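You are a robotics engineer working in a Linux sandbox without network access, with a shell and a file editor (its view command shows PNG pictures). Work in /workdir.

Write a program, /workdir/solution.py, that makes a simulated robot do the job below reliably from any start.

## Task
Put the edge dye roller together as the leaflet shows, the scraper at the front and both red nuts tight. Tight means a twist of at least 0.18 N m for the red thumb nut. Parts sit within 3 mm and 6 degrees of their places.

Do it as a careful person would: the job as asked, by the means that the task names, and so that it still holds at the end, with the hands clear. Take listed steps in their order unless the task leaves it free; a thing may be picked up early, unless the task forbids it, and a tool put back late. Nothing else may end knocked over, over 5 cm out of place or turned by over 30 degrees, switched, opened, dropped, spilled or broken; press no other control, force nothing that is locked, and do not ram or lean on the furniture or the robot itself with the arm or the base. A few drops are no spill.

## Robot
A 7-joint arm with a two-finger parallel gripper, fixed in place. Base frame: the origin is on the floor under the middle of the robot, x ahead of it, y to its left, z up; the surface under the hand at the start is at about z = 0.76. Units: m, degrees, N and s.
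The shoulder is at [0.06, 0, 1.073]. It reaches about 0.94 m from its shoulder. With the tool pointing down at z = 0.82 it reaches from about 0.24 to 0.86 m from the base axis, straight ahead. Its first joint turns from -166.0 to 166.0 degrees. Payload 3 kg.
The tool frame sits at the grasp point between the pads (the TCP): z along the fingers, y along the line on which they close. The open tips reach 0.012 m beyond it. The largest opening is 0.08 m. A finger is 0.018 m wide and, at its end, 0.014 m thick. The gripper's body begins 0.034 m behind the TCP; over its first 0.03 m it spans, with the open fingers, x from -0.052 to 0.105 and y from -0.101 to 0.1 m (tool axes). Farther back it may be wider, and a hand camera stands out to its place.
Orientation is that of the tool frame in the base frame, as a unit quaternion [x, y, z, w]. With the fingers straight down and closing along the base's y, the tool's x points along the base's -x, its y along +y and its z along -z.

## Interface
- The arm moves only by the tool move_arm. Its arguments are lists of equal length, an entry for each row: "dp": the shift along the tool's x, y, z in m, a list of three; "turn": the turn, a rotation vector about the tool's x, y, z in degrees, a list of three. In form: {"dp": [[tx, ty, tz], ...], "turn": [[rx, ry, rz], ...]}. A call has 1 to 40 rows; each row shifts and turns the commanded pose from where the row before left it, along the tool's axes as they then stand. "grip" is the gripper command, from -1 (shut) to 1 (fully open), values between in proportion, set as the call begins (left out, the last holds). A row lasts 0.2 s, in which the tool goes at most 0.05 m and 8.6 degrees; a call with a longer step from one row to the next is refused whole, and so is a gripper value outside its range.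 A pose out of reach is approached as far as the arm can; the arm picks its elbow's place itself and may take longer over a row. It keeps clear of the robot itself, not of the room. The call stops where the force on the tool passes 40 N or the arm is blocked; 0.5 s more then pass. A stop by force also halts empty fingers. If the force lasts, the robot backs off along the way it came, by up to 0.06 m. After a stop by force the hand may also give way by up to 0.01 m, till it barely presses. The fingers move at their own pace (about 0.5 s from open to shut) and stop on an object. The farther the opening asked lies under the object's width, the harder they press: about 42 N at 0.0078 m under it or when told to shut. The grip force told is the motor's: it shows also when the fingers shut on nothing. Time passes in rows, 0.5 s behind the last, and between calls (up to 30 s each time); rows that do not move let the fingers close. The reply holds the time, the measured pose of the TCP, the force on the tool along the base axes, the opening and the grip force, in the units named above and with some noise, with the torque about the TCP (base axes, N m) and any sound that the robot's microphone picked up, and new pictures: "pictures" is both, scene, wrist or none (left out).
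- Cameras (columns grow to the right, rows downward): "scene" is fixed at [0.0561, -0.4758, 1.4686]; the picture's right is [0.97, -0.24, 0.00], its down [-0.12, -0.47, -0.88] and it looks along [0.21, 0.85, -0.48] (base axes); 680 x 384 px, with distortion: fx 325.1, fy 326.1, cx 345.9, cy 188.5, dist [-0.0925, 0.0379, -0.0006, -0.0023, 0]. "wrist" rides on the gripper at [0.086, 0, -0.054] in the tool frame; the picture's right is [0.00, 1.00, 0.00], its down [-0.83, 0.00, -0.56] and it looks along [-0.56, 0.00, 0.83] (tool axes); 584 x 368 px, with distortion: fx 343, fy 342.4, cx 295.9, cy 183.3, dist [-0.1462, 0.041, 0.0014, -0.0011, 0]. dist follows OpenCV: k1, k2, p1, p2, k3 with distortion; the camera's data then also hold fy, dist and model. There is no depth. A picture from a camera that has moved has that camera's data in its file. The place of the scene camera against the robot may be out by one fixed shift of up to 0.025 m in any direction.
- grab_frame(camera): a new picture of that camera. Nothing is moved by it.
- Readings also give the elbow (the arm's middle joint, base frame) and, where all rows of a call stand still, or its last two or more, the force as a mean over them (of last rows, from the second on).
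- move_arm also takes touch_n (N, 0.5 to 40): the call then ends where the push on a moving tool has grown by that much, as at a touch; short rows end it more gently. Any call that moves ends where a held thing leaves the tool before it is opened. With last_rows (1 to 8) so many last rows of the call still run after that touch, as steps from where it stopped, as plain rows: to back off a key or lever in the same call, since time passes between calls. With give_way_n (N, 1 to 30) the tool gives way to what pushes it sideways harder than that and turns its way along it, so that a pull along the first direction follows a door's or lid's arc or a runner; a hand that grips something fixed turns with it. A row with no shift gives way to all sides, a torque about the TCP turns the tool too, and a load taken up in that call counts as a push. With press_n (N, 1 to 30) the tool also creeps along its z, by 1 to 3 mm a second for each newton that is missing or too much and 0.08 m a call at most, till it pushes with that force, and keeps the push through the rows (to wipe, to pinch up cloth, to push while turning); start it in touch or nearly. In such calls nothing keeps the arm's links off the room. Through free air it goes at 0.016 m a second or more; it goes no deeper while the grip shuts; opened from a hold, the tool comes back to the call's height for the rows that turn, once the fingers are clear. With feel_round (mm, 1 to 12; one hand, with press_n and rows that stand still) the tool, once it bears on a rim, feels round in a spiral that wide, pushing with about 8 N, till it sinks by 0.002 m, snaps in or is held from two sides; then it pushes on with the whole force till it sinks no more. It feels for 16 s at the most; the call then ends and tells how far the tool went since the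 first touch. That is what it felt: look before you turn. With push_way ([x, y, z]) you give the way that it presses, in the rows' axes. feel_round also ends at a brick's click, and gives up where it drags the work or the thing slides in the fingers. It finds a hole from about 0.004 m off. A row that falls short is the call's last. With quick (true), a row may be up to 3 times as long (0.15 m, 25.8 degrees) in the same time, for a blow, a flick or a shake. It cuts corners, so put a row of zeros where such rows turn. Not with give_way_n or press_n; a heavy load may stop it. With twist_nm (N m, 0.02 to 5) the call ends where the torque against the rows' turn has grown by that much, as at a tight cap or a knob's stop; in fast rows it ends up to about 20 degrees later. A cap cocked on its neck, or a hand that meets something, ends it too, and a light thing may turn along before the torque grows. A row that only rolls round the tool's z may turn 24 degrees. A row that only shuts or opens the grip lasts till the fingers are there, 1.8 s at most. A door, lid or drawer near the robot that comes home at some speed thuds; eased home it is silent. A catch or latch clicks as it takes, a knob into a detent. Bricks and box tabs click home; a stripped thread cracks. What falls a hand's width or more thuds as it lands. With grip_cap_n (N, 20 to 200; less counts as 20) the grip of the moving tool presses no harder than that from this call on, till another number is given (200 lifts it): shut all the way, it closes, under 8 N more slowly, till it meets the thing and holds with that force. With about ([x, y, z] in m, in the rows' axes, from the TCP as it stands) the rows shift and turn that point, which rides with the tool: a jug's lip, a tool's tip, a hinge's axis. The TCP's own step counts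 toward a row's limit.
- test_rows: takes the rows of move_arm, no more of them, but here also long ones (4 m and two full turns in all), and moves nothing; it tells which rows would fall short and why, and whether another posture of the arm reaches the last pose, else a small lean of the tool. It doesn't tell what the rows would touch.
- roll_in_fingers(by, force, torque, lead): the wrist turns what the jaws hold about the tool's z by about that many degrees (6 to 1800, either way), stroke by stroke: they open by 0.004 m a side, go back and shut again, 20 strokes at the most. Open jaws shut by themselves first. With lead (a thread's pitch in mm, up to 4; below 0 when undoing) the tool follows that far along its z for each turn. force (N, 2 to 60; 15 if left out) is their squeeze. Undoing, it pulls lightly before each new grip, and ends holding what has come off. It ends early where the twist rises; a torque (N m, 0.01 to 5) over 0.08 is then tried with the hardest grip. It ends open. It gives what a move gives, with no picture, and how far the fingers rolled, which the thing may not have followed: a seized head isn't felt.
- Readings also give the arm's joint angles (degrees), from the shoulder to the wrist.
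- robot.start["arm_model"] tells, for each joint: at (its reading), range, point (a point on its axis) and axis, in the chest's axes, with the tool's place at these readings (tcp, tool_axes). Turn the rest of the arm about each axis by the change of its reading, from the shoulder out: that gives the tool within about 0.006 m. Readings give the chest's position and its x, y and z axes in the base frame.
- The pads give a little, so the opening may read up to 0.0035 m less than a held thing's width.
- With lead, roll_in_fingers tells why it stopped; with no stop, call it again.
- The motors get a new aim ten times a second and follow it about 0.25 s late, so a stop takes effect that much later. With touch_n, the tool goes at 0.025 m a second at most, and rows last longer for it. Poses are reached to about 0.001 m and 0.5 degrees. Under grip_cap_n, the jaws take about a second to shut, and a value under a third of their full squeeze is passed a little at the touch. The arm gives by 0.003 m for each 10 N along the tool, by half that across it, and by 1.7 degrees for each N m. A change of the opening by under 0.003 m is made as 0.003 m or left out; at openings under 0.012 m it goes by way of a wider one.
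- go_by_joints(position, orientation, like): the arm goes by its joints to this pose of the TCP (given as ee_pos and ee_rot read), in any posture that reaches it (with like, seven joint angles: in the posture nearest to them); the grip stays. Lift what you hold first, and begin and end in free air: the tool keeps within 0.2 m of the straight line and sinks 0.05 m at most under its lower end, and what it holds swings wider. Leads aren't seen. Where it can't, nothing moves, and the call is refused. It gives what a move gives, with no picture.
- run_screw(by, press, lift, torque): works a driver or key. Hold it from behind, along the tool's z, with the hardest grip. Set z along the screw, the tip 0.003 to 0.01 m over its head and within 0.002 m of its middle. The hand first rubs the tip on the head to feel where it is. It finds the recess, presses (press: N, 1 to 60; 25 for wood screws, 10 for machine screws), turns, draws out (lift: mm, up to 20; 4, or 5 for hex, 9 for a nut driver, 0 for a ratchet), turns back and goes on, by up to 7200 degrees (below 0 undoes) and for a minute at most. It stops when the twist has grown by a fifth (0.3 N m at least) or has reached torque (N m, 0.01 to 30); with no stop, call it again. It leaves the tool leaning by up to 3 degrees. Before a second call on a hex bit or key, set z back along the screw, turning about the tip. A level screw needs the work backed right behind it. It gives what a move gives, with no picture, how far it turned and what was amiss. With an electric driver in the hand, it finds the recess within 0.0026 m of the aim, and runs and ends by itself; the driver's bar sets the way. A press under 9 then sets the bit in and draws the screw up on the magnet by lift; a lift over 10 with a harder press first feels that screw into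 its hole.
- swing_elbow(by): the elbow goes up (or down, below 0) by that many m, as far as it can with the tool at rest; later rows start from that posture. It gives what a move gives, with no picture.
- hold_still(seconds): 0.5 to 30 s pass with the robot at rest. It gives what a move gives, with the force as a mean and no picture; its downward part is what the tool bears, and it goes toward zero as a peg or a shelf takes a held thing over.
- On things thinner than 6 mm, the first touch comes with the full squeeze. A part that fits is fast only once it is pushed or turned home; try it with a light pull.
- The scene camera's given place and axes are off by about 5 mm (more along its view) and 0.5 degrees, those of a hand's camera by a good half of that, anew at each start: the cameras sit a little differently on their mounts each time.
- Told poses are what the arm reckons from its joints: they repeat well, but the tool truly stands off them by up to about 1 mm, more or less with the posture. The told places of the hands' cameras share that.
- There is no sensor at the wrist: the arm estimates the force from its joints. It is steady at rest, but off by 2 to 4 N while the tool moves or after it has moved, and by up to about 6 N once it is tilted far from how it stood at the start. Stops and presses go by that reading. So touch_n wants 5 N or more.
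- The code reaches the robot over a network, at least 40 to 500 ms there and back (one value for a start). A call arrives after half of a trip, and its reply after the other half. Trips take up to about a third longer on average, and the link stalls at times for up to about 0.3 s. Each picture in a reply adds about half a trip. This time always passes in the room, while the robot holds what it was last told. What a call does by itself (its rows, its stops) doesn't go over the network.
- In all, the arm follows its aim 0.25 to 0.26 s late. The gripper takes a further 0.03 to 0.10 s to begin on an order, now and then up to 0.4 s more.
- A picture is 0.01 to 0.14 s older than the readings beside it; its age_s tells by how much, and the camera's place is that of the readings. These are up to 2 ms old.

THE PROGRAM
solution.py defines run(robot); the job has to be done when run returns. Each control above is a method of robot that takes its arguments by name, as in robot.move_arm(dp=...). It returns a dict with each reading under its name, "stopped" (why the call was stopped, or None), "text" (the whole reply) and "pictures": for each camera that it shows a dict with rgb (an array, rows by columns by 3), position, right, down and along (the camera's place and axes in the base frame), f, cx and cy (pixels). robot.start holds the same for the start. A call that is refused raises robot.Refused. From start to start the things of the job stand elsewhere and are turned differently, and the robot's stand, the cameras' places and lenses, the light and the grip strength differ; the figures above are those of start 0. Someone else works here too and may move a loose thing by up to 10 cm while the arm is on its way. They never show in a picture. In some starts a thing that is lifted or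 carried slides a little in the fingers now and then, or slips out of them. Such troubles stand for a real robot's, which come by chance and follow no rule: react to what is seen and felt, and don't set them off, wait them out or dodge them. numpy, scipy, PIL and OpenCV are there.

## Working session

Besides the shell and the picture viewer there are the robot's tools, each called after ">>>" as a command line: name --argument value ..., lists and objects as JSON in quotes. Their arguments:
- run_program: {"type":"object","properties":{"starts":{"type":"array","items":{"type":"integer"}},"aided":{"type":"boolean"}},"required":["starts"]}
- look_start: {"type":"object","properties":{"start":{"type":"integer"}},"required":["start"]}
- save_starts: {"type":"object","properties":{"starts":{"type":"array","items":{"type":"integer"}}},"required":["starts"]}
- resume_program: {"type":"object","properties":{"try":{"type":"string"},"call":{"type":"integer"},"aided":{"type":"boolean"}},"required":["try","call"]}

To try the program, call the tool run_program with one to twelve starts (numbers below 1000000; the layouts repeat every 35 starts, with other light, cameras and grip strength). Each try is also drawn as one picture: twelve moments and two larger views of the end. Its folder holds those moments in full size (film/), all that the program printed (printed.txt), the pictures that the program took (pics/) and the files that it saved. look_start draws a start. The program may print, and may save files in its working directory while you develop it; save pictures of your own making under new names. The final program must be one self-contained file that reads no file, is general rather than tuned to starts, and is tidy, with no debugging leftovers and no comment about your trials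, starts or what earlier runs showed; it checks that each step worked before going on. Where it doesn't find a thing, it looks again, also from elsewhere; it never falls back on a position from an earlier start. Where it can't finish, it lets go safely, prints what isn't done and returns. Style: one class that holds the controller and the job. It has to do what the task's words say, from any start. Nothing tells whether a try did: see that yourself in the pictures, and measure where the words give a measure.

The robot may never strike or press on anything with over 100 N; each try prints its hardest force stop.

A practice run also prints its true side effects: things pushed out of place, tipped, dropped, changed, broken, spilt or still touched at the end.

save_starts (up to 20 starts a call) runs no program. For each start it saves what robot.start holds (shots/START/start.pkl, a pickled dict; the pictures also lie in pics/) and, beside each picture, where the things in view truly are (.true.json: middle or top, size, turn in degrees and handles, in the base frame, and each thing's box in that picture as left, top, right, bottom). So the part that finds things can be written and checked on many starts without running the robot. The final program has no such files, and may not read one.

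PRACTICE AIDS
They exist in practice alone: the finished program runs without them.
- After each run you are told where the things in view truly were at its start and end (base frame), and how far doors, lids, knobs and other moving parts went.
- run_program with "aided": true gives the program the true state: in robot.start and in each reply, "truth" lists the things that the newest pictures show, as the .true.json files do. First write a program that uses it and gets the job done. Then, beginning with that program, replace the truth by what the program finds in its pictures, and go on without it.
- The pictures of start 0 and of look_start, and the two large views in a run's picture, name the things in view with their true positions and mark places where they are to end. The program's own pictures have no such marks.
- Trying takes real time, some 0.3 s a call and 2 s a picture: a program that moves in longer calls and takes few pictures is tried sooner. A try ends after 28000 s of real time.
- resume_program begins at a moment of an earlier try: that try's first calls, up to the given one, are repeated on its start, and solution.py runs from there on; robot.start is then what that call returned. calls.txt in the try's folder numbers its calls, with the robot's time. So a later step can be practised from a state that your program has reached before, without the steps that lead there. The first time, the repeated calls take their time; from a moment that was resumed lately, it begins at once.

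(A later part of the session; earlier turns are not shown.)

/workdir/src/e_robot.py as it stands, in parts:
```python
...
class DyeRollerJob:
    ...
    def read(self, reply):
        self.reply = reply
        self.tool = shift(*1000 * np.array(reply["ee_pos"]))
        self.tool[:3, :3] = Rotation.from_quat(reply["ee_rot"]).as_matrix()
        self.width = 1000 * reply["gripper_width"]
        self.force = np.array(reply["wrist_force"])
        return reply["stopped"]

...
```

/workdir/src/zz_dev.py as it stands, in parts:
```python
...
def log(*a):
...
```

```bash
cd /workdir; cat src/z_run.py src/zz_dev.py exp/drop.py; ls tools exp
```

```text
    # ------------------------------------------------------------ the job

    def open_seats(self):
        """The seats that are still empty, in the leaflet's order."""
        taken = [(part.kind.name, round(part.seat[0, 3])) for part in self.parts if part.seat is not None]
        return [(kind, seat) for kind in KINDS for seat in kind.seats if (kind.name, round(seat[0, 3])) not in taken]

    def choose(self, kind, goals):
        """The loose part of this kind that is on or beside its seat, or else the easiest to take."""
        self.survey(kind)
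        loose = [part for part in self.loose() if part.kind is kind]
        if not loose:
            raise Mishap(f"the {kind.name} was not found")
        plans = [len(loose) > 1 and self.best_grasp(part, part.pose, goals, final=True) for part in loose]
        gaps = [np.linalg.norm((part.pose - self.base.pose @ goals[0])[:2, 3]) for part in loose]
        ranks = [(gap > 25, gap > 100, plan.cost if plan else np.inf) for gap, plan in zip(gaps, plans)]
        return loose[ranks.index(min(ranks))]

    def make_room(self, part, goals):
        """A loose part that keeps the hand from doing its work on this one, and the plan that takes it out of the way."""
        points = np.vstack([place(part.pose, part.form.skin), self.way_home(part, goals[0]),
                            *[place(self.board @ perch, part.form.skin) for perch in part.kind.perches[:1]]])
        near = sorted(self.loose(part), key=lambda other: clearance(points, [other], 90))
        near, everything = [other for other in near if clearance(points, [other], 90) < 90], self.parts
        for count, other in enumerate(near, 1):
            self.parts = [body for body in everything if all(body is not gone for gone in near[:count])]
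            helps, self.parts = self.next_move(part, goals), everything
            if helps and self.inspect(other):
                away = [goal @ twin for goal in self.parking(other, other.kind.rests[:1]) for twin in other.kind.twins
                        if clearance(points, [Record(form=other.form, pose=self.base.pose @ goal)], 60) >= 60]
                plan = self.best_grasp(other, other.pose, away)
                if plan:
                    return other, plan
        return None

    def topple(self, part):
        """The plan that tips a part over, when it lies in a way from which the hand cannot right it."""
        turn = shift(*-part.pose[:3, 3]) @ part.pose
        tipped = [resting(part.form, turn @ spin(axis, 72 * side)) for axis in (X, Y) for side in SIDES]
        plan = self.best_grasp(part, part.pose, self.parking(part, tipped))
        if plan is None:
            raise Mishap(f"there is no way to grip the {part.kind.name}")
        return plan

    def seat_of(self, part, goals):
        """The goal at which a part stands, if any; a nut may have gone some way down its thread."""
        for goal in goals:
            height = (inverse(self.base.pose) @ part.pose - goal)[2, 3]
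            goal = raised(goal, np.clip(height, -THREAD * (part.kind is THUMB_NUT), 0))
            if is_close(part.form, self.base.pose @ goal, part.pose):
                return goal
        return None

    def move(self, part, plan):
        """Take a part and set it down as planned; on its seat, make sure that it sits."""
        log("plan" if plan.final else "PARK", part.kind.name, plan.cost, plan.opening, offset(np.eye(4), plan.grasp.tool), offset(np.eye(4), plan.goal))
        self.at_work = part
        self.take(part, plan)
        self.put(plan)
        self.let_go()
        part.pose = self.base.pose @ plan.goal
        if plan.final:
            view = self.snap()
            if not (self.track_base(view) and self.sits(part, plan.goal, [view])):
                raise Mishap(f"the {part.kind.name} does not sit")
            part.seat = plan.goal

    def install(self, kind, seat):
        """Make the next move that brings a part of this kind to its seat; once there, a nut is tightened."""
        goals = [seat @ twin for twin in kind.twins]
        part = self.at_work = self.choose(kind, goals)
        if not self.inspect(part):
            raise Mishap(f"the {kind.name} is not where it was")
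        part.seat = self.seat_of(part, goals)
        if part.seat is None:
            plan = self.next_move(part, goals)
            log("planned" if plan else "NO GRASP", kind.name)
            self.move(*(plan and (part, plan)) or self.make_room(part, goals) or (part, self.topple(part)))
        if part.seat is not None:
            self.shunned = []
            if kind is THUMB_NUT:
                self.tighten(part)

    def back_off(self):
        """Set down what is still held, and let go."""
        if self.held and self.grips(self.held.grasp):
            try:
                self.lift()
                self.put_aside()
            except Mishap as mishap:
                log("ASIDE FAILED", mishap)
                if self.held and self.grips(self.held.grasp):
                    self.go(raised(self.tool, self.board[2, 3] - self.tool[2, 3]), 4, touch_n=7)
        self.let_go()

    def recover(self):
        """After a mishap, find the base and the part at work again, and see whether the rest still sits."""
        self.back_off()
        part, self.at_work = self.at_work, None
        if part:
            self.parts, part.seat = self.others(part)[1:], None
            self.check_base()
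            if self.inspect(part):
                self.parts.append(part)
            else:
                self.seek(part)
            if not self.missing(part.kind):
                for other in self.misfits():
                    log("UNSEATED", other.kind.name)
                    other.seat = None

    def misfits(self):
        """Look the work over from three sides: the parts that do not sit where they were put."""
        views = [self.look_at(place(self.base.pose, 45 * Z), 250, self.board[:3, :3] @ toward)
                 for toward in ((0.6, 0.4, -1), (0, 0.9, -1), (-0.6, 0.4, -1))]
        self.track_base(views[1])
        return [part for part in self.parts if part.seat is not None and not self.sits(part, part.seat, views)]

    def assemble(self):
        """Fill the seats one by one, with a number of goes at each, and try the first nut once more at the end."""
        goes, trouble = Counter(), None
        while goes[len(self.open_seats())] < 12:
            goes[len(self.open_seats())] += 1
            try:
                if trouble:
                    self.recover()
                    trouble = None
                if not self.open_seats():
                    self.at_work = next(part for part in self.parts if part.kind is THUMB_NUT and part.seat[0, 3] < 0)
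                    return self.tighten(self.at_work)
                self.install(*self.open_seats()[0])
                self.at_work = None
            except (Mishap, self.robot.Refused) as mishap:
                log("MISHAP", mishap)
                trouble = mishap
        raise trouble or Mishap("a part does not get to its place")

    def run(self):
        try:
            self.find_base()
            self.survey(*KINDS)
            self.assemble()
            names = ", ".join(part.kind.name for part in self.misfits())
            print(f"Assembled, but not seen in place: {names}." if names else "The dye roller is assembled.")
        except (Mishap, self.robot.Refused) as mishap:
            left = ", ".join(kind.name for kind, _ in self.open_seats()) or "the nuts' last twist and check"
            print(f"Stopped, because {mishap}. Not done: {left}.")
            with suppress(Mishap, self.robot.Refused):
                self.back_off()
                self.go(raised(self.tool, 40))


def run(robot):
    DyeRollerJob(robot).run()


import pickle
TRACE = []
CALLS = [0]


def log(*a):
    np.set_printoptions(suppress=True, precision=2, linewidth=200)
    words = [f"[c{CALLS[0]} p{len(TRACE)}]", *[round(float(x), 2) if isinstance(x, (float, np.floating)) else x for x in a]]
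    with open("log.txt", "a") as f:
        print(*words, file=f)
    if str(a[0]).isupper():
        print(*words)


def state_of(job):
    return dict(mount=job.mount, cam=job.camera_on_tool, base=job.base and job.base.pose, board=job.board, tool=job.tool, width=job.width,
                calls=CALLS[0], truth=job.reply.get("truth"), parts=[dict({k: v for k, v in vars(p).items() if k not in ("kind", "form")},
                                            kind=[k.name for k in KINDS].index(p.kind.name), held=p is job.held) for p in job.parts])


_snap, _read = DyeRollerJob.snap, DyeRollerJob.read


def snap(self):
    view = _snap(self)
    TRACE.append(state_of(self))
    pickle.dump(TRACE, open("trace.pkl", "wb"))
    return view


def read(self, reply):
    CALLS[0] += reply is not self.robot.start
    return _read(self, reply)


DyeRollerJob.snap, DyeRollerJob.read = snap, read


def restore(robot, folder, index=-1, layout=0):
    """Dev only: the job as it stood at one picture of an earlier try."""
    now = robot.start
    start = pickle.load(open(f"/workdir/shots/{layout}/start.pkl", "rb"))
    job = DyeRollerJob(Record(start=start))
    job.robot = robot
    state = pickle.load(open(f"/workdir/runs/{folder}/trace.pkl", "rb"))[index]
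    job.mount, job.camera_on_tool, job.camera_samples = state["mount"], state["cam"], 30
    job.base = Record(form=BASE, pose=state["base"])
    job.set_board(state.get("board", state["base"]))
    for entry in state["parts"]:
        kind = KINDS[entry["kind"]]
        part = Record(**dict(entry, kind=kind, form=kind.form))
        job.parts.append(part)
        if entry["held"]:
            job.held = part
    job.tool, job.width = state["tool"], state["width"]
    if now is not None:
        job.read(now)
    CALLS[0] = state["calls"]
    return job


# dev only: let go of parts on their first carry, to practise the recovery; no tightening
import os, random
_name = os.path.basename(os.getcwd())
_rng = random.Random(_name)
DROP = Record(rows=None, todo=[k.name for k in KINDS for _ in k.seats if _rng.random() < {"scraper": .8, "roller": .8, "thumb nut": .7, "fence plate": .7}.get(k.name, .4)])
_follow = DyeRollerJob.follow


def follow(self, poses, **options):
    if self.held and DROP.rows is None and self.held.kind.name in DROP.todo:
        DROP.todo.remove(self.held.kind.name)
        DROP.rows = _rng.randint(4, 26)
    if self.held and DROP.rows is not None:
        if DROP.rows < len(poses) or "pictures" in options:
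            k, DROP.rows = min(DROP.rows, len(poses) - 1), None
            if k:
                _follow(self, poses[:k], **options)
            log("DROP", self.held.kind.name, place(inverse(self.board) @ self.tool @ self.held.in_hand, self.held.form.middle))
            part, self.held = self.held, None
            _follow(self, poses[k:k + 3], grip=min(1.0, (self.width + 9) / 40 - 1))
            _follow(self, [self.tool], grip=-1.0)
            self.held = part
            return _follow(self, [self.tool])
        DROP.rows -= len(poses)
    return _follow(self, poses, **options)


DyeRollerJob.follow = follow
DyeRollerJob.tighten = lambda self, nut: None
exp:
drop.py
n1.py
n2.py
n3.py
n4.py
r1.py
r2.py

tools:
bundle.py
col.py
det.py
det2.py
det3.py
dev.py
dims.py
episodes.py
lay.py
mont.py
ortho.py
plan.py
prof.py
seek.py
sheet.py
sub.py
t1.py
t10.py
t11.py
t12.py
t13.py
t14.py
t15.py
t16.py
t17.py
t18.py
t19.py
t2.py
t20.py
t21.py
t3.py
t4.py
t5.py
t6.py
t7.py
t8.py
t9.py
tr.py
```

```bash
cd /workdir; ls runs | tail -9; awk -F'[c ]' '$2>=395 && $2<=470' runs/029_start16/log.txt | cut -c1-220; cat tools/t16.py; cat tools/tr.py
```

```text
028_start18
029_start1
029_start10
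029_start12
029_start13
029_start16
029_start19
029_start4
029_start7
[c395 p129] inspect thumb nut 0.47 [ -0.91  -0.36   9.16   5.97 178.55  -2.11]
[c403 p133]    [('thumb', [-43, 20, 113, 131, 122, 2], 0.47)]
[c403 p133]    [('thumb', [-43, 20, 113, 131, 122, 2], 0.47)]
[c411 p137]    [('thumb', [-43, 20, 113, 131, 122, 2], 0.47)]
[c411 p137]    [('thumb', [-43, 20, 113, 131, 122, 2], 0.47)]
[c419 p141]    [('thumb', [-43, 20, 113, 131, 122, 2], 0.47)]
[c419 p141]    [('thumb', [-43, 20, 113, 131, 122, 2], 0.47)]
[c423 p143] inspect thumb nut 0.71 [   0.6    -0.43  -39.52 -119.26  134.73   -3.64]
[c423 p143] planned thumb nut
[c423 p143] plan thumb nut 7.74 45.6 [  0.    -0.42  15.52 124.19 124.19  -6.51] [ -42.   20.   74.   -0.   -0. -100.]
[c426 p144] refit thumb nut 0.64 0.64 [ 0.13  0.02  0.14  0.09  0.23 -0.01]
[c430 p144] gripped 27.4 27.3 [ 0.5  0.9 -0.4] [ 0.05 -0.14  0.4  -0.03 -0.1  -0.18]
[c431 p144]    stopped: stopped in row 3: the force on the tool changed by as much as was asked; the commanded pose now lies on the ro [-2.   2.1 -0.7]
[c434 p144] MISHAP the thumb nut sticks
[c438 p145]   base 0.62 [-0.07 -0.31 -0.09 -0.02 -0.1   0.19]
[c442 p147] inspect thumb nut 0.7 [-0.32 -0.1   0.51  0.15 -0.02 -2.99]
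[c450 p151]    [('thumb', [-42, 20, 74, 0, 0, -96], 0.7)]
[c450 p151]    [('thumb', [-42, 20, 74, 0, 0, -96], 0.7)]
[c458 p155]    [('thumb', [-42, 20, 74, 0, 0, -96], 0.7)]
[c462 p157] inspect thumb nut 0.0 [  -0.23    0.29  -11.52   -0.54    0.5  -101.81]
[c466 p159] inspect thumb nut 0.0 [   0.3     2.48  -15.53   -2.66    0.46 -105.47]
[c466 p159]    [('thumb', [-42, 20, 74, 0, 0, -96], 0.7)]
from tr import *
# t16.py folder scale cols k... : whole pictures with the state recorded at the next picture
f=sys.argv[1]; L=[]
n=len(pickle.load(open(f'/workdir/runs/{f}/trace.pkl','rb')))
for k in map(int,sys.argv[4:]):
    job,v=at(f,k)
    nxt=restore(Record(start=None),f,min(k,n-1),int(f.split('start')[1])%35)
    if nxt.held: nxt.held.pose=v.tool@nxt.held.in_hand
    im=overlay(v,nxt.parts+[nxt.base],s=float(sys.argv[2])); cv2.putText(im,str(k),(10,30),0,1,(0,255,255),2); L.append(im)
cv2.imwrite('/workdir/view/a.png',grid(L,int(sys.argv[3])))
from dev import *
def at(folder,k,layout=None):
    """job restored at picture k (1-based as in the log's p number) with snap() returning that picture"""
    layout=int(folder.split('start')[1])%35
    job=restore(Record(start=None),folder,k-1,layout)
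    fs=sorted(glob.glob(f'/workdir/runs/{folder}/pics/*_wrist.png'),key=lambda f:int(os.path.basename(f).split('_')[0]))
    n=len(pickle.load(open(f'/workdir/runs/{folder}/trace.pkl','rb')))
    f=fs[len(fs)-n+k-1]
    view=make_view(loadpic(f)); view.name=f
    view.pose=view.told@job.mount; view.tool=view.told@inverse(job.camera_on_tool); view.hand=[fingers_at(view.tool,job.width)]
    view.wood=wood_colour(view,job.board)
    job.snap=lambda: view
    return job,view
```

```bash
cd /workdir; grep -E "DROP|MISHAP|UNSEAT|PARK|plan |NO GRASP|ASIDE|SOUGHT" runs/029_start4/log.txt | cut -c1-170; echo; grep -n "stopped" runs/029_start1/log.txt | cut -c1-200 | head -30
```

```text
[c22 p11] plan dye tank 13.29 74 [   0.     -3.09   27.51 -117.56 -117.56  -18.62] [ 0.  0. 20.  0.  0.  0.]
[c33 p12] DROP dye tank [-36.97 -72.05  72.59]
[c36 p12] MISHAP the dye tank slipped out of the fingers
[c60 p23] plan dye tank 12.44 74 [   0.     -3.09   27.51 -117.56 -117.56  -18.62] [ 0.  0. 20.  0.  0.  0.]
[c86 p31] plan scraper 13.5 66 [  0.     0.63  35.97 124.19 124.19  -6.51] [  0.  -24.4  24.3   0.    0.    0. ]
[c99 p32] DROP scraper [-73.32 -43.5   84.65]
[c102 p32] MISHAP the scraper slipped out of the fingers
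[c134 p47] NO GRASP scraper
[c134 p47] PARK scraper 17.87 21 [  1.   0.  30.  -0. -90.  -0.] [-18.97 -95.86  24.32 121.78 -11.19 121.25]
[c157 p54] plan scraper 40.36 21 [  21.09    0.     35.88   -0.   -126.     -0.  ] [  0.  -24.4  24.3   0.    0.  180. ]
[c190 p63] plan bearing block 8.65 78 [ -1.88   0.    33.9  179.75   0.     9.42] [-42.   0.  20.   0.   0.   0.]
[c203 p64] DROP bearing block [-42.21   0.75 125.58]
[c206 p64] MISHAP the bearing block slipped out of the fingers
[c248 p84] plan bearing block 9.45 78 [   1.88    0.     33.9    -0.   -174.     -0.  ] [-42.   0.  20.   0.   0. 180.]
[c264 p87] MISHAP the bearing block does not lie in the fingers as it should
[c287 p96] UNSEATED scraper
[c291 p98] MISHAP the scraper is not where it was
[c315 p109] plan scraper 23.74 21 [   3.25    0.     37.31   -0.   -156.     -0.  ] [  0.  -24.4  24.3   0.    0.    0. ]
[c318 p110] MISHAP the scraper is not where it was
[c336 p118] plan scraper 24.29 21 [   4.07    0.     39.14 -176.07   -0.     37.42] [  0.  -24.4  24.3   0.    0.    0. ]
[c370 p127] MISHAP the bearing block is not where it was
[c404 p143] MISHAP the bearing block is not where it was
[c440 p160] MISHAP the bearing block is not where it was
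[c468 p173] plan bearing block 8.38 78 [ -1.88   0.    33.9    0.   174.     0.  ] [-42.   0.  20.   0.   0.   0.]
[c500 p183] PARK bearing block 66.95 78 [-14.   0.  16.   0.  90.   0.] [-280.1  -101.77   19.51  -23.62   87.73   23.62]
[c523 p190] PARK bearing block 37.92 78 [ -5.88   0.    38.09   0.   144.     0.  ] [-241.39    6.96    0.61    0.      0.     45.18]
[c546 p197] plan bearing block 8.3 78 [  0.   0.  34. 180.   0.   0.] [42.  0. 20.  0.  0.  0.]
[c578 p207] plan roller 14.09 34 [   0.      0.     20.    127.28 -127.28    0.  ] [ 0.  0. 56.  0.  0.  0.]
[c590 p208] DROP roller [ 52.39 -25.84 119.94]
[c593 p208] MISHAP the roller slipped out of the fingers
[c621 p220] NO GRASP roller
[c621 p220] MISHAP there is no way to grip the roller
[c639 p228] NO GRASP roller
[c639 p228] MISHAP there is no way to grip the roller
[c657 p236] NO GRASP roller
[c657 p236] MISHAP there is no way to grip the roller
[c675 p244] NO GRASP roller
[c675 p244] MISHAP there is no way to grip the roller
[c693 p252] NO GRASP roller
[c693 p252] MISHAP there is no way to grip the roller
[c711 p260] NO GRASP roller
[c711 p260] MISHAP there is no way to grip the roller
[c729 p268] NO GRASP roller
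[c729 p268] MISHAP there is no way to grip the roller
[c747 p276] NO GRASP roller
[c747 p276] MISHAP there is no way to grip the roller
[c765 p284] NO GRASP roller
[c765 p284] MISHAP there is no way to grip the roller
[c783 p292] NO GRASP roller
[c783 p292] MISHAP there is no way to grip the roller
[c801 p300] NO GRASP roller
[c801 p300] MISHAP there is no way to grip the roller

21:[c43 p16]    stopped: stopped in row 5: the force on the tool changed by as much as was asked; the commanded pose now lies on the ro [-0.6 -1.9  1.6]
55:[c108 p36]    stopped: stopped in row 6: the force on the tool changed by as much as was asked; the commanded pose now lies on the ro [-1.3 -1.7  0.6]
64:[c115 p38]    stopped: stopped in row 18: the force on the tool changed by as much as was asked; the commanded pose now lies on the r [-0.7 -0.5  0.9]
89:[c161 p54]    stopped: stopped in row 5: the force on the tool changed by as much as was asked; the commanded pose now lies on the ro [-1.4 -1.2  1.1]
162:[c319 p106]    stopped: stopped in row 6: the force on the tool changed by as much as was asked; the commanded pose now lies on the ro [-1.  -0.9  2.2]
186:[c356 p117]    stopped: stopped in row 3: the force on the tool changed by as much as was asked; the commanded pose now lies on the ro [0.9 0.7 1.8]
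200:[c393 p131]    stopped: stopped in row 1: the force on the tool passed its limit at 40 N (the readings are from after the stop); the c [-2.  -1.2  2.3]
```

```bash
cd /workdir; awk -F'[c ]' '$2>=330 && $2<=395' runs/029_start16/log.txt | cut -c1-200; sed -n '428,436p' runs/029_start16/calls.txt | cut -c1-260; cd tools; export OMP_NUM_THREADS=1; python t16.py 029_start16 1.0 3 128 129 143 144 145 147
```

```text
[c332 p104]   base 0.65 [-0.08  0.4  -0.6  -0.05 -0.13  0.22]
[c336 p106] inspect thumb nut 0.0 [ -0.97  -1.98   3.33  -1.92  -0.59 141.84]
[c342 p109]    [('thumb', [275, 16, 0, 0, 0, 1], 0.7)]
[c342 p109]    [('thumb', [275, 16, 0, 0, 0, 1], 0.7)]
[c350 p113]    [('thumb', [275, 16, 0, 0, 0, 1], 0.7)]
[c350 p113]    [('thumb', [275, 16, 0, 0, 0, 1], 0.7)]
[c358 p117]    [('thumb', [275, 16, 0, 0, 0, 1], 0.7)]
[c358 p117]    [('thumb', [275, 16, 0, 0, 0, 1], 0.7)]
[c366 p121]    [('thumb', [275, 16, 0, 0, 0, 1], 0.7)]
[c370 p123] inspect thumb nut 0.13 [ -12.49   19.27  -10.2   -50.23 -105.39 -121.28]
[c370 p123]    [('thumb', [275, 16, 0, 0, 0, 1], 0.7)]
[c374 p125] inspect thumb nut 0.73 [ -0.36   0.15  -0.03   1.54   1.15 153.73]
[c374 p125] planned thumb nut
[c374 p125] plan thumb nut 21.15 45.6 [  1.61   1.92  23.83 147.47  68.76 -39.51] [-42.  20.  74.   0.   0. 180.]
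[c377 p126] refit thumb nut 0.71 0.71 [-0.08  0.01  0.3   0.37 -0.63 -0.02]
[c382 p126] gripped 27.1 27.7 [-1.1  2.1  0.4] [-0.42  0.2   0.86 -0.07 -0.25  0.07]
[c384 p126] DROP thumb nut [-42.63  19.63 116.72]
[c387 p126] MISHAP the thumb nut slipped out of the fingers
[c391 p127]   base 0.62 [-0.04  0.17  0.2  -0.03 -0.11 -0.03]
[c395 p129] inspect thumb nut 0.47 [ -0.91  -0.36   9.16   5.97 178.55  -2.11]
428 1043.8 s move_arm
429 1045.6 s move_arm
430 1046.8 s move_arm
431 1048.3 s move_arm
432 1049.4 s move_arm
433 1050.9 s move_arm
434 1052.8 s move_arm
435 1054.0 s move_arm
436 1055.9 s move_arm
```

View /workdir/view/a.png

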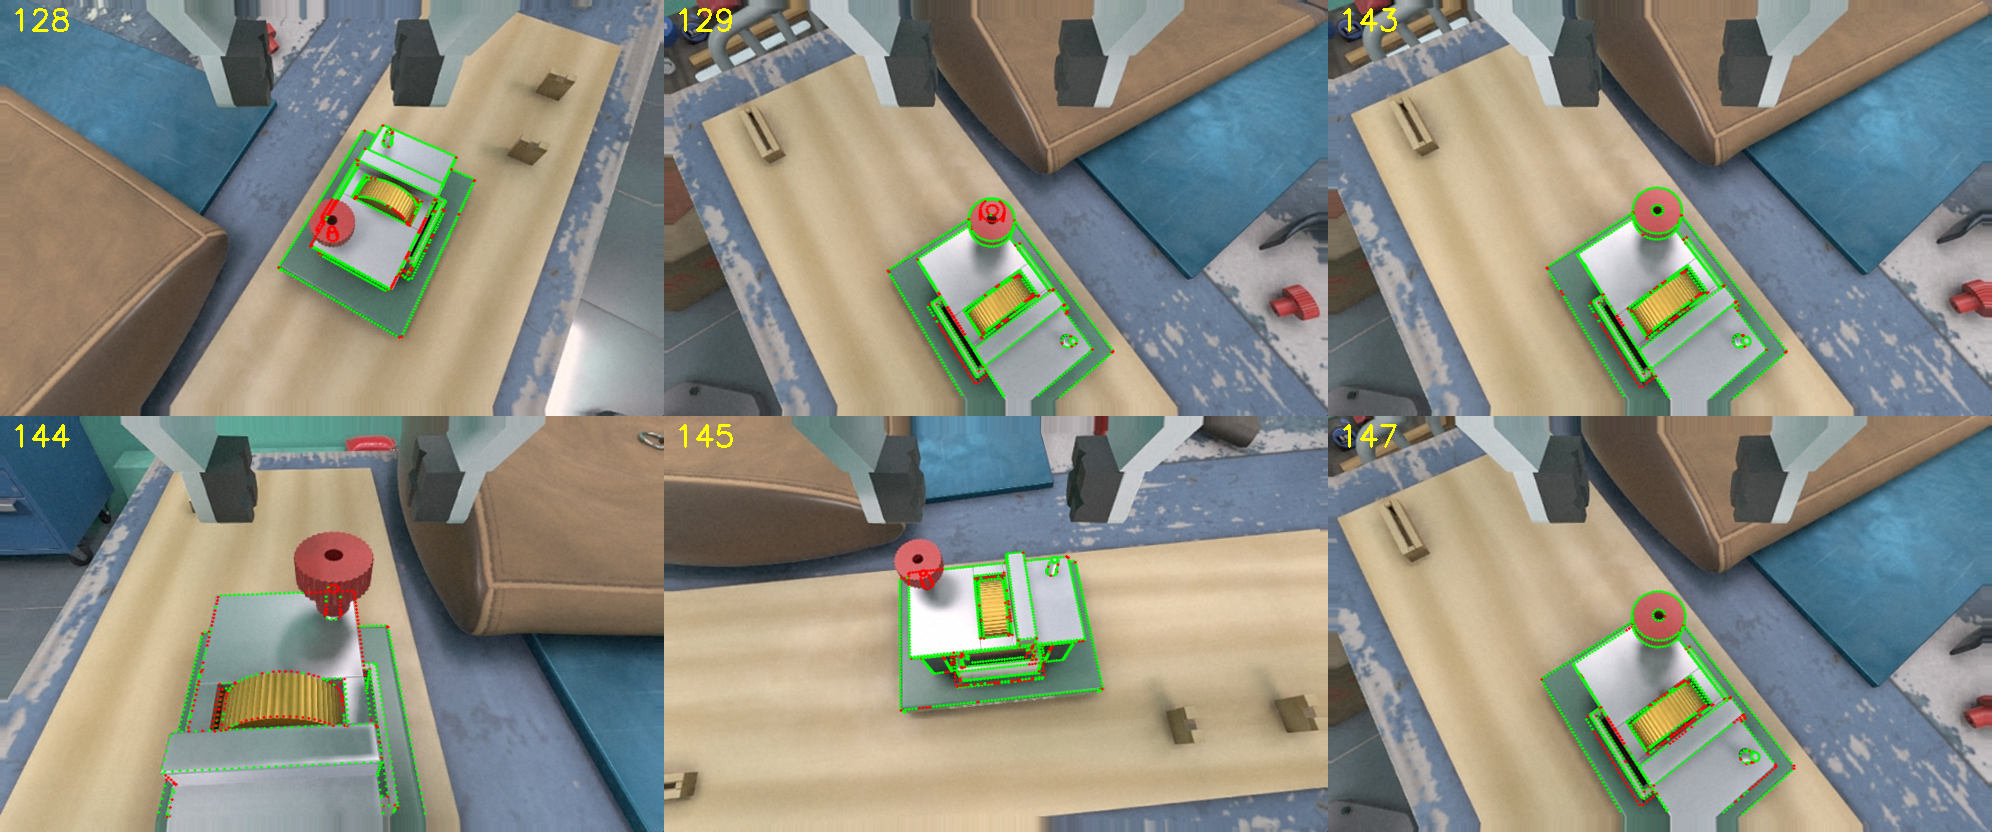

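```bash
cd /workdir; awk -F'[c ]' '$2>=200 && $2<=470' runs/029_start4/log.txt | cut -c1-190 | grep -v "   \[(" ; cd tools; export OMP_NUM_THREADS=1; python t16.py 029_start4 1.0 3 67 84 85 87 95 98 109 110 127
```

```text
[c201 p64] gripped 59.8 28.6 [ 0.3  1.3 -0.8] [ 0.29 -0.34  0.64 -0.11  0.04 -0.06]
[c203 p64] DROP bearing block [-42.21   0.75 125.58]
[c206 p64] MISHAP the bearing block slipped out of the fingers
[c210 p65]   base 0.52 [-0.09 -0.06  0.95 -0.12 -0.06  0.01]
[c214 p67] inspect bearing block 0.1 [ 0.92  0.87  4.62  0.53 -1.8  -0.68]
[c224 p72] inspect bearing block 0.31 [ 2.28 -2.75  3.58 -6.17 -6.15 -1.05]
[c228 p74] inspect bearing block 0.32 [ 2.24 -2.75  3.71 -6.37 -5.9  -1.02]
[c232 p76] inspect bearing block 0.23 [-0.34 -0.34 -0.27  0.63  0.56 -0.13]
[c236 p78] inspect bearing block 0.28 [-2.7  -1.03  2.23 -0.61  3.92 -0.1 ]
[c248 p84] inspect bearing block 0.65 [-0.07 -0.31 -0.3   0.14  0.19 -0.17]
[c248 p84] planned bearing block
[c248 p84] plan bearing block 9.45 78 [   1.88    0.     33.9    -0.   -174.     -0.  ] [-42.   0.  20.   0.   0. 180.]
[c251 p85] refit bearing block 0.71 0.71 [ 0.11  0.39 -0.31 -0.16 -0.16  0.31]
[c255 p85] gripped 59.8 28.4 [ 0.3  0.5 -0.9] [-0.04  0.07 -0.15 -0.23 -0.13  0.19]
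[c258 p86] sight bearing block 0.63 [-6.06 -0.7  -1.05  0.48 -9.51  0.62]
[c258 p86]   base 0.5 [-0.36  0.16 -0.11 -0.16  0.1   0.08]
[c258 p86]   off [-7.07  8.77 85.16  7.9   6.77 -0.18]
[c264 p87] sight bearing block 0.26 [-4.94 -0.03  3.38  0.35 -2.44 -0.68]
[c264 p87] MISHAP the bearing block does not lie in the fingers as it should
[c267 p87]    stopped: stopped in row 18: the force on the tool changed by as much as was asked; the commanded pose now lies on the r [ 0.4 -0.4 -0.9]
[c271 p88]   base 0.53 [ 0.45 -0.78  0.7  -0.12 -0.04 -0.11]
[c275 p90] inspect bearing block 0.23 [ 0.93 -0.72 -1.2  -0.34 -0.2   0.96]
[c287 p96]   base 0.56 [-0.06  0.07 -0.66 -0.08 -0.03 -0.16]
[c287 p96] sits dye tank 0.59 0.6 [ 0.14  0.5  -0.33  0.2   0.14  0.15] [ 0.15  0.54 -0.39  0.23  0.14  0.15]
[c287 p96] sits scraper 0.24 0.29 [1.28 0.22 0.1  0.4  0.48 0.62] [-2.59 -4.38  8.37 -6.18  5.82 -0.53]
[c287 p96] UNSEATED scraper
[c291 p98] inspect scraper 0.16 [ 0.05 -2.46 -3.07 -9.47 -5.49  2.09]
[c291 p98] MISHAP the scraper is not where it was
[c295 p99]   base 0.56 [ 0.27  0.19  0.47 -0.12 -0.04  0.18]
[c299 p101] inspect scraper 0.18 [-2.7   0.99 -1.33  4.18  7.15  2.64]
[c311 p107]   base 0.63 [-0.3  -0.3  -0.51 -0.09 -0.05 -0.16]
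[c311 p107] sits dye tank 0.63 0.64 [ 0.16  0.81 -0.45  0.26  0.13  0.11] [ 0.18  0.86 -0.51  0.3   0.14  0.12]
[c315 p109] inspect scraper 0.63 [-0.11 -0.31  0.98 -0.54 -0.24 -0.48]
[c315 p109] planned scraper
[c315 p109] plan scraper 23.74 21 [   3.25    0.     37.31   -0.   -156.     -0.  ] [  0.  -24.4  24.3   0.    0.    0. ]
[c318 p110] refit scraper 0.08 0.0 [-0.6   1.08 -0.31 -0.14 -0.05  0.09]
[c318 p110] MISHAP the scraper is not where it was
[c322 p111]   base 0.55 [ 0.31  0.52 -0.43 -0.01 -0.04  0.01]
[c326 p113] inspect scraper 0.65 [ 0.32 -0.24 -0.28 -0.27 -0.17 -0.2 ]
[c332 p116]   base 0.62 [-0.32 -0.5   0.17 -0.09 -0.04  0.01]
[c332 p116] sits dye tank 0.64 0.64 [ 0.12  0.58 -0.13  0.14 -0.02  0.14] [ 0.13  0.6  -0.15  0.17 -0.03  0.14]
[c336 p118] inspect scraper 0.65 [-0.17  0.3   0.16  0.26  0.15  0.24]
[c336 p118] planned scraper
[c336 p118] plan scraper 24.29 21 [   4.07    0.     39.14 -176.07   -0.     37.42] [  0.  -24.4  24.3   0.    0.    0. ]
[c339 p119] refit scraper 0.66 0.69 [ 0.51 -0.59  0.01  0.06  0.29 -0.69]
[c346 p119] gripped 2.6 29.1 [-1.2  0.3 -1. ] [-0.3   0.43 -0.49 -0.26 -0.14 -0.04]
[c349 p120] sight scraper 0.68 [-3.76 -0.41 -0.08 -0.27 -3.69  0.41]
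[c349 p120]   base 0.57 [ 0.14  0.09 -0.12  0.02  0.13 -0.07]
[c349 p120]   off [-1.96  1.58 50.09  2.35  2.79  0.2 ]
[c356 p121] sight scraper 0.64 [-0.05 -0.15 -0.62  0.16 -0.98  0.  ]
[c356 p121]   base 0.57 [-0.07  0.07 -0.12 -0.01  0.11 -0.01]
[c356 p121]   off [ 0.24  0.32 41.36  0.98  0.8  -0.19]
[c358 p122] sight scraper 0.64 [-0.02 -0.01 -0.23  0.01 -0.34 -0.09]
[c358 p122]   base 0.57 [-0.08  0.16 -0.09  0.02  0.14 -0.01]
[c358 p122]   off [ 0.03 -0.74 35.05  0.1   0.42  0.34]
[c360 p123] sight scraper 0.63 [ 6.43 -0.01 -0.34  0.12  0.51 -0.46]
[c360 p123]   base 0.57 [ 0.14 -0.07 -0.01  0.03  0.17  0.02]
[c360 p123]   off [ 4.26 -3.94 27.05  0.16 -0.56  0.21]
[c362 p124] sight scraper 0.4 [-0.05 -0.24 -0.39  0.31  0.21  0.  ]
[c362 p124]   base 0.39 [-0.3  -0.27  0.16  0.03  0.14  0.12]
[c362 p124]   off [ 1.29 -0.53 12.71 -0.08 -0.57 -0.03]
[c363 p124]    stopped: stopped in row 8: the force on the tool changed by as much as was asked; the commanded pose now lies on the ro [ 2.3 -0.4  0.1]
[c363 p124]   lowered [ 2.11 -2.17  3.68 -0.2  -0.26 -0.02] [ 2.3 -0.4  0.1]
[c366 p125]   base 0.58 [ 0.28  0.06 -0.06 -0.    0.04 -0.13]
[c366 p125] sits scraper 0.63 0.58 [-0.22 -0.35 -0.04 -0.43  0.5  -0.11] [-0.53 -0.2   4.48  1.3   2.85 -0.3 ]
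[c370 p127] inspect bearing block 0.12 [-1.53 -2.59  5.03 -3.98  4.82  1.93]
[c370 p127] MISHAP the bearing block is not where it was
[c374 p128]   base 0.56 [-0.04 -0.05  1.03 -0.08 -0.01  0.16]
[c378 p130] inspect bearing block 0.14 [ -2.66  -2.93   3.8  -11.04   0.15  -2.  ]
[c388 p135] inspect bearing block 0.34 [  -3.32    2.88   48.98 -124.28  124.88  -21.46]
[c392 p137] inspect bearing block 0.39 [ 2.47  3.04  2.81  2.77 -2.51 -2.74]
[c404 p143] inspect bearing block 0.06 [ 0.95 -1.83  3.57  2.47 -1.87 -0.19]
[c404 p143] MISHAP the bearing block is not where it was
[c408 p144]   base 0.56 [ 0.23  0.06  0.05 -0.09  0.   -0.03]
[c412 p146] inspect bearing block 0.07 [-0.71 -2.97  3.19  0.53 -0.06 -3.15]
[c422 p151] inspect bearing block 0.29 [ 4.59  0.86 -5.63  6.77 -3.22 -2.11]
[c426 p153] inspect bearing block 0.13 [ 3.28  0.12  5.42  5.53 -0.83  6.6 ]
[c430 p155] inspect bearing block 0.46 [  6.89   5.54  -8.13  -5.31 -10.03  -2.73]
[c436 p158]   base 0.63 [-0.17 -0.24 -1.1  -0.04 -0.07 -0.1 ]
[c436 p158] sits dye tank 0.65 0.65 [-0.03  0.27  0.03  0.04 -0.01 -0.11] [-0.04  0.28  0.04  0.07 -0.01 -0.11]
[c436 p158] sits scraper 0.53 0.54 [ 0.33 -0.4  -0.34  0.06 -0.01 -0.27] [ 0.84 -0.8  -0.82 -0.9  -0.64 -0.51]
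[c440 p160] inspect bearing block 0.0 [ -35.29   23.52  -13.95  -79.01 -134.91  -12.  ]
[c440 p160] MISHAP the bearing block is not where it was
[c444 p161]   base 0.57 [-0.01 -0.05  0.69 -0.07 -0.02  0.11]
[c448 p163] inspect bearing block 0.0 [ -35.21   23.49  -13.75  -79.   -135.1   -12.35]
[c458 p168] inspect bearing block 0.72 [-0.68 -2.04  9.66 -2.97  2.2   1.32]
[c464 p171]   base 0.68 [ 0.19  0.01 -0.39 -0.03 -0.05 -0.11]
[c464 p171] sits dye tank 0.7 0.7 [-0.15  0.24 -0.01  0.04 -0.05 -0.12] [-0.17  0.25 -0.    0.07 -0.03 -0.12]
[c464 p171] sits scraper 0.52 0.52 [ 0.24 -0.59 -0.27  0.1   0.19 -0.5 ] [-2.17 -1.73 -1.11 -1.96  4.24 -0.38]
[c468 p173] inspect bearing block 0.72 [-0.04  0.07  0.58  0.03 -0.04 -0.01]
[c468 p173] planned bearing block
[c468 p173] plan bearing block 8.38 78 [ -1.88   0.    33.9    0.   174.     0.  ] [-42.   0.  20.   0.   0.   0.]
```

View /workdir/view/a.png

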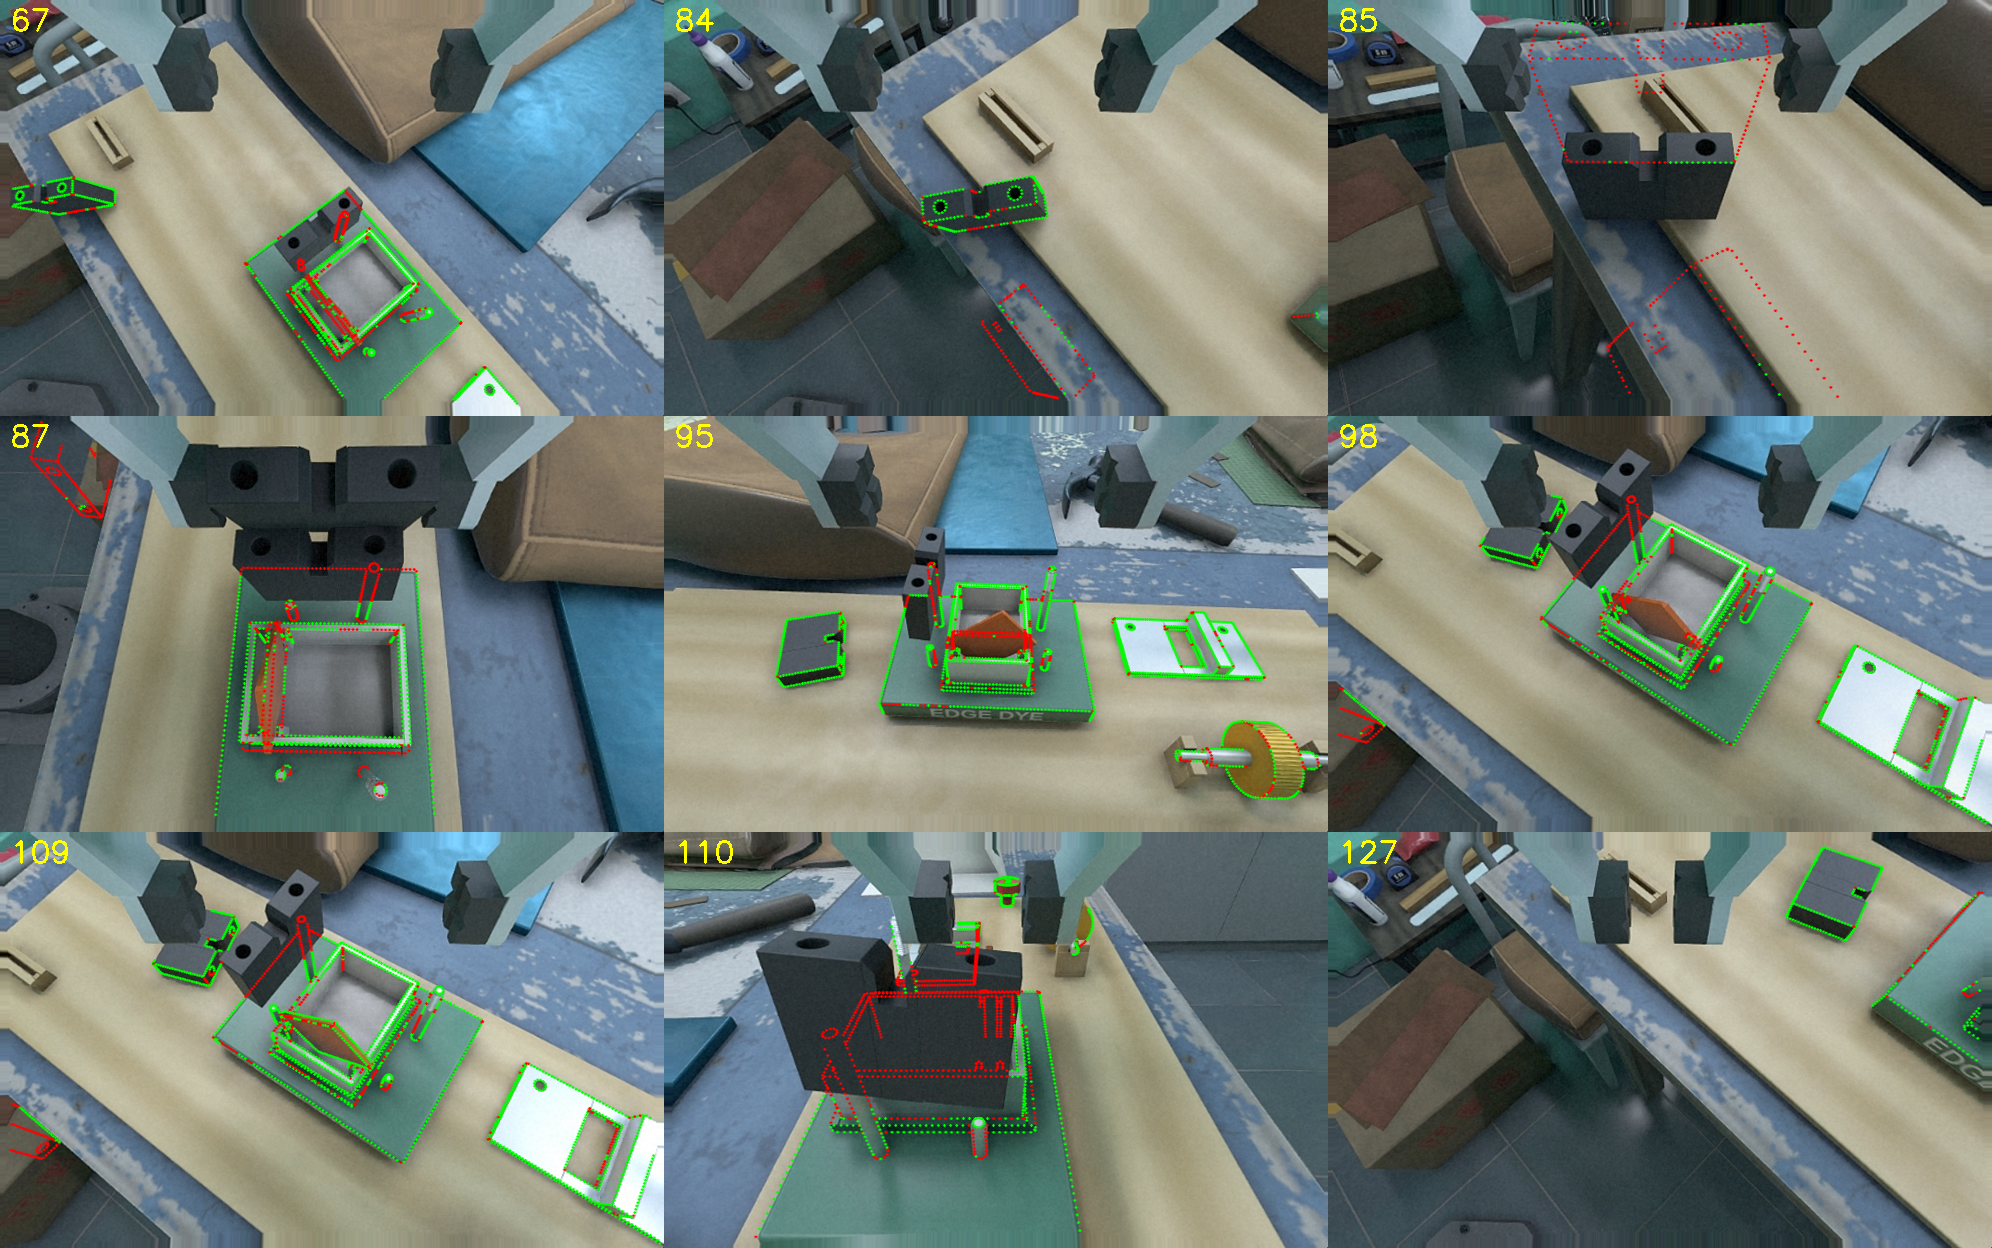

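```bash
cd /workdir; awk -F'[c ]' '$2>=200 && $2<=470' runs/029_start4/log.txt | grep "   \[(" | grep -o "^\[c[0-9]* p[0-9]*\]\|('beari[^)]*)" | tr '\n' ' ' | sed 's/\[c/\n[c/g' | cut -c1-200 | uniq -f2; echo; grep "   \[(" runs/029_start7/log.txt | grep -o "^\[c[0-9]* p[0-9]*\]\|('beari[^)]*)" | tr '\n' ' ' | sed 's/\[c/\n[c/g' | uniq -f2 | head -20
echo; python3 - <<'E'
import glob,re,collections
q=collections.defaultdict(list)
for f in sorted(glob.glob('/workdir/runs/02[4-9]_*/log.txt')):
    L=open(f).read().split('\n')
    for i,l in enumerate(L):
        m=re.search(r'inspect ([a-z ]+) ([0-9.]+)',l)
        if m and any('gripped' in x for x in L[i+1:i+6]) and 'planned' in L[i+1]+'' or m and 'NO GRASP' in L[i+1]:
            q[m.group(1)].append(float(m.group(2)))
for k,v in q.items(): print(k,len(v),sorted(v)[:10])
E
```

```text
[c220 p70] ('beari', [-218, -137, -1, 6, -21, 146], 0.63) 
[c244 p82] ('beari', [-218, -137, -1, 6, -21, 146], 0.63) ('beari', [-128, -173, 24, -75, -61, 79], 0.62) 
[c281 p93] ('beari', [-128, -173, 24, -75, -61, 79], 0.62) ('beari', [-165, -3, 7, -13, 89, 12], 0.74) 
[c384 p133] ('beari', [-165, -3, 7, -13, 89, 12], 0.74) 
[c400 p141] ('beari', [-165, -3, 7, -13, 89, 12], 0.74) ('beari', [-136, -175, 11, -57, -42, 86], 0.61) 
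[c418 p149] ('beari', [-165, -3, 7, -13, 89, 12], 0.74) 
[c430 p155] ('beari', [-165, -3, 7, -13, 89, 12], 0.74) ('beari', [-124, 5, 20, 147, 28, -99], 0.46) 
[c454 p166] ('beari', [-165, -3, 7, -13, 89, 12], 0.74) 
[c458 p168] ('beari', [-165, -3, 7, -13, 89, 12], 0.74) ('beari', [-43, 1, 62, 5, 1, -3], 0.72) 


[c18 p9] ('beari', [-158, -138, -1, 15, -2, 13], 0.65) ('beari', [-19, -145, -3, 13, -2, 19], 0.61) 
[c208 p68] ('beari', [-158, -138, -1, 15, -2, 13], 0.65) 
[c216 p72] ('beari', [-158, -138, -1, 15, -2, 13], 0.65) ('beari', [-288, -172, 27, -97, 86, -64], 0.57) 
[c269 p92] 
[c293 p104] ('beari', [-284, -171, 34, -97, 86, -64], 0.6) 
[c315 p114] 
[c339 p126] ('beari', [-198, -175, 16, -74, 60, -79], 0.59) 
[c357 p134] 
[c381 p146] ('beari', [-158, -171, 35, 79, -90, -45], 0.61) 
[c399 p154] 
[c423 p166] ('beari', [-228, -172, 28, -85, 72, -73], 0.61) 
[c441 p174] 
[c465 p186] ('beari', [-157, -170, 37, 78, -89, -47], 0.61) 
[c483 p194] 
[c507 p206] ('beari', [-158, -170, 38, 81, -92, -43], 0.59) 
[c525 p214] 
[c549 p226] ('beari', [-208, -175, 16, 60, 73, 62], 0.61) 
[c567 p234] 
[c591 p246] ('beari', [-155, -173, 25, -70, -55, 81], 0.59) 

scraper 42 [0.58, 0.6, 0.6, 0.61, 0.61, 0.62, 0.63, 0.63, 0.64, 0.64]
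dye tank 15 [0.67, 0.67, 0.68, 0.68, 0.69, 0.69, 0.69, 0.69, 0.69, 0.7]
bearing block 28 [0.65, 0.66, 0.67, 0.68, 0.68, 0.68, 0.68, 0.69, 0.69, 0.69]
roller 18 [0.5, 0.55, 0.56, 0.56, 0.58, 0.58, 0.59, 0.59, 0.59, 0.59]
fence plate 6 [0.6, 0.71, 0.72, 0.73, 0.73, 0.75]
thumb nut 15 [0.61, 0.66, 0.7, 0.7, 0.71, 0.71, 0.71, 0.71, 0.71, 0.71]
```

```bash
cd /workdir; sed -n '178,215p' runs/029_start1/log.txt | cut -c1-170; grep -n -B6 -A3 "limit at 40" runs/029_start16/log.txt | cut -c1-170; grep -c "limit at 40" runs/02[4-9]_*/log.txt | grep -v ":0"
```

```text
[c349 p114] sight scraper 0.74 [ 0.61 -0.57 -1.69  0.18 -3.35  0.53]
[c349 p114]   off [ 1.47 -0.92 23.84  3.04  1.68 -0.65]
[c351 p115] sight scraper 0.75 [ 0.33  0.02 -0.21  0.15 -0.8   0.26]
[c351 p115]   off [ 0.65 -0.63 15.73  0.79  0.45 -0.08]
[c353 p116] sight scraper 0.75 [ 0.04  0.03 -0.03  0.08 -0.11  0.1 ]
[c353 p116]   off [-0.45 -0.78  9.3  -0.04  0.11 -0.22]
[c355 p117] sight scraper 0.67 [-0.13  0.03  0.08  0.05  0.24  0.04]
[c355 p117]   off [ 0.09  1.51  3.22 -0.22 -0.04 -0.25]
[c356 p117]    stopped: stopped in row 3: the force on the tool changed by as much as was asked; the commanded pose now lies on the ro [0.9 0.7 1.8]
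[c356 p117]   lowered [-0.13 -0.01 -0.37 -0.11 -0.27  0.05] [0.9 0.7 1.8]
[c362 p119] inspect scraper 0.17 [-4.39  3.43  5.93 -6.19 -5.89 -0.07]
[c362 p119] MISHAP the scraper is not where it was
[c366 p120]   base 0.63 [0.09 0.29 0.1  0.08 0.12 0.05]
[c370 p122] inspect scraper 0.16 [-2.06 -0.15  6.07 -0.68 -2.34 -0.15]
[c376 p125]    [('beari', [-230, -15, 0, 1, 0, 180], 0.74), ('rolle', [170, -85, 24, 0, 0, 179], 0.61), ('fence', [170, 20, -1, 0, 0, 0], 0.75), ('thumb', [270, -85, -1, 
[c376 p125]    [('beari', [-230, -15, 0, 1, 0, 180], 0.74), ('rolle', [170, -85, 24, 0, 0, 179], 0.61), ('fence', [170, 20, -1, 0, 0, 0], 0.75), ('thumb', [270, -85, -1, 
[c382 p128]   base 0.68 [-0.01 -0.41 -0.18  0.04  0.1  -0.04]
[c382 p128] sits dye tank 0.7 0.71 [ 0.45  0.12 -0.16  0.01 -0.11  0.09] [ 0.47  0.12 -0.18  0.   -0.14  0.09]
[c386 p130] inspect scraper 0.7 [ 0.2  -0.11 -0.31  0.63  0.18 -0.13]
[c386 p130] planned scraper
[c386 p130] PARK scraper 103.82 66 [  0.    11.    19.    69.28  69.28 -69.28] [-279.51  -89.22   13.45   69.36   69.17   69.17]
[c389 p131] refit scraper 0.69 0.69 [-0.27  0.38  0.05 -0.06  0.12  0.03]
[c393 p131]    stopped: stopped in row 1: the force on the tool passed its limit at 40 N (the readings are from after the stop); the c [-2.  -1.2  2.3]
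[c393 p131] gripped 62.8 0.1 [-2.  -1.2  2.3] [-0.23 -0.88 -0.75 -0.03  0.15 -0.12]
[c393 p131] MISHAP the scraper was not gripped
35-[c80 p29]   base 0.66 [-0.22 -0.36 -0.13  0.    0.06  0.03]
36-[c80 p29] sits dye tank 0.71 0.71 [ 0.22  0.35 -0.22  0.11  0.02 -0.09] [ 0.23  0.37 -0.25  0.13  0.02 -0.09]
37-[c84 p31] inspect scraper 0.68 [ 0.34 -0.32  0.01 -0.45 -0.87 -0.3 ]
38-[c84 p31] planned scraper
39-[c84 p31] PARK scraper 90.46 66 [  0.    11.    19.    69.28  69.28 -69.28] [-278.87  -89.91   13.22   69.3    69.26   69.26]
40-[c87 p32] refit scraper 0.63 0.66 [-0.26  0.13 -0.22  0.19  0.55  0.43]
41:[c91 p32]    stopped: stopped in row 1: the force on the tool passed its limit at 40 N (the readings are from after the stop); the c [-0.5  0.5 -0.4]
42-[c91 p32] gripped 46.9 27.6 [-0.5  0.5 -0.4] [-0.56  0.33 -1.34  0.1  -0.05  0.12]
43-[c94 p33] sight scraper 0.57 [-0.42 -0.58 -0.39 -0.8   0.78  0.03]
44-[c94 p33]   off [ 0.44 -1.44 22.8   1.11 -0.23  0.08]
runs/028_start18/log.txt:1
runs/029_start1/log.txt:1
runs/029_start16/log.txt:1
```

```bash
cd /workdir; ls runs/029_start1 runs/029_start16; grep -ri "hardest" runs/029_start1/*.txt runs/029_start16/*.txt | head; sed -n '389,394p' runs/029_start1/calls.txt; cd tools; export OMP_NUM_THREADS=1; python t16.py 029_start1 1.0 2 130 131; cp ../view/a.png ../view/b.png;  python t16.py 029_start16 1.0 2 31 32; python - <<'E'
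import cv2,numpy as np
cv2.imwrite('/workdir/view/a.png',np.vstack([cv2.imread('/workdir/view/b.png'),cv2.imread('/workdir/view/a.png')]))
E
```

```text
runs/029_start1:
calls.txt
film
film.png
log.txt
pics
printed.txt
solution.py
trace.pkl

runs/029_start16:
calls.txt
film
film.png
log.txt
pics
printed.txt
solution.py
trace.pkl
389 1043.2 s move_arm
390 1044.5 s move_arm
391 1046.9 s move_arm
392 1048.9 s move_arm
393 1050.0 s move_arm
394 1051.2 s move_arm
```

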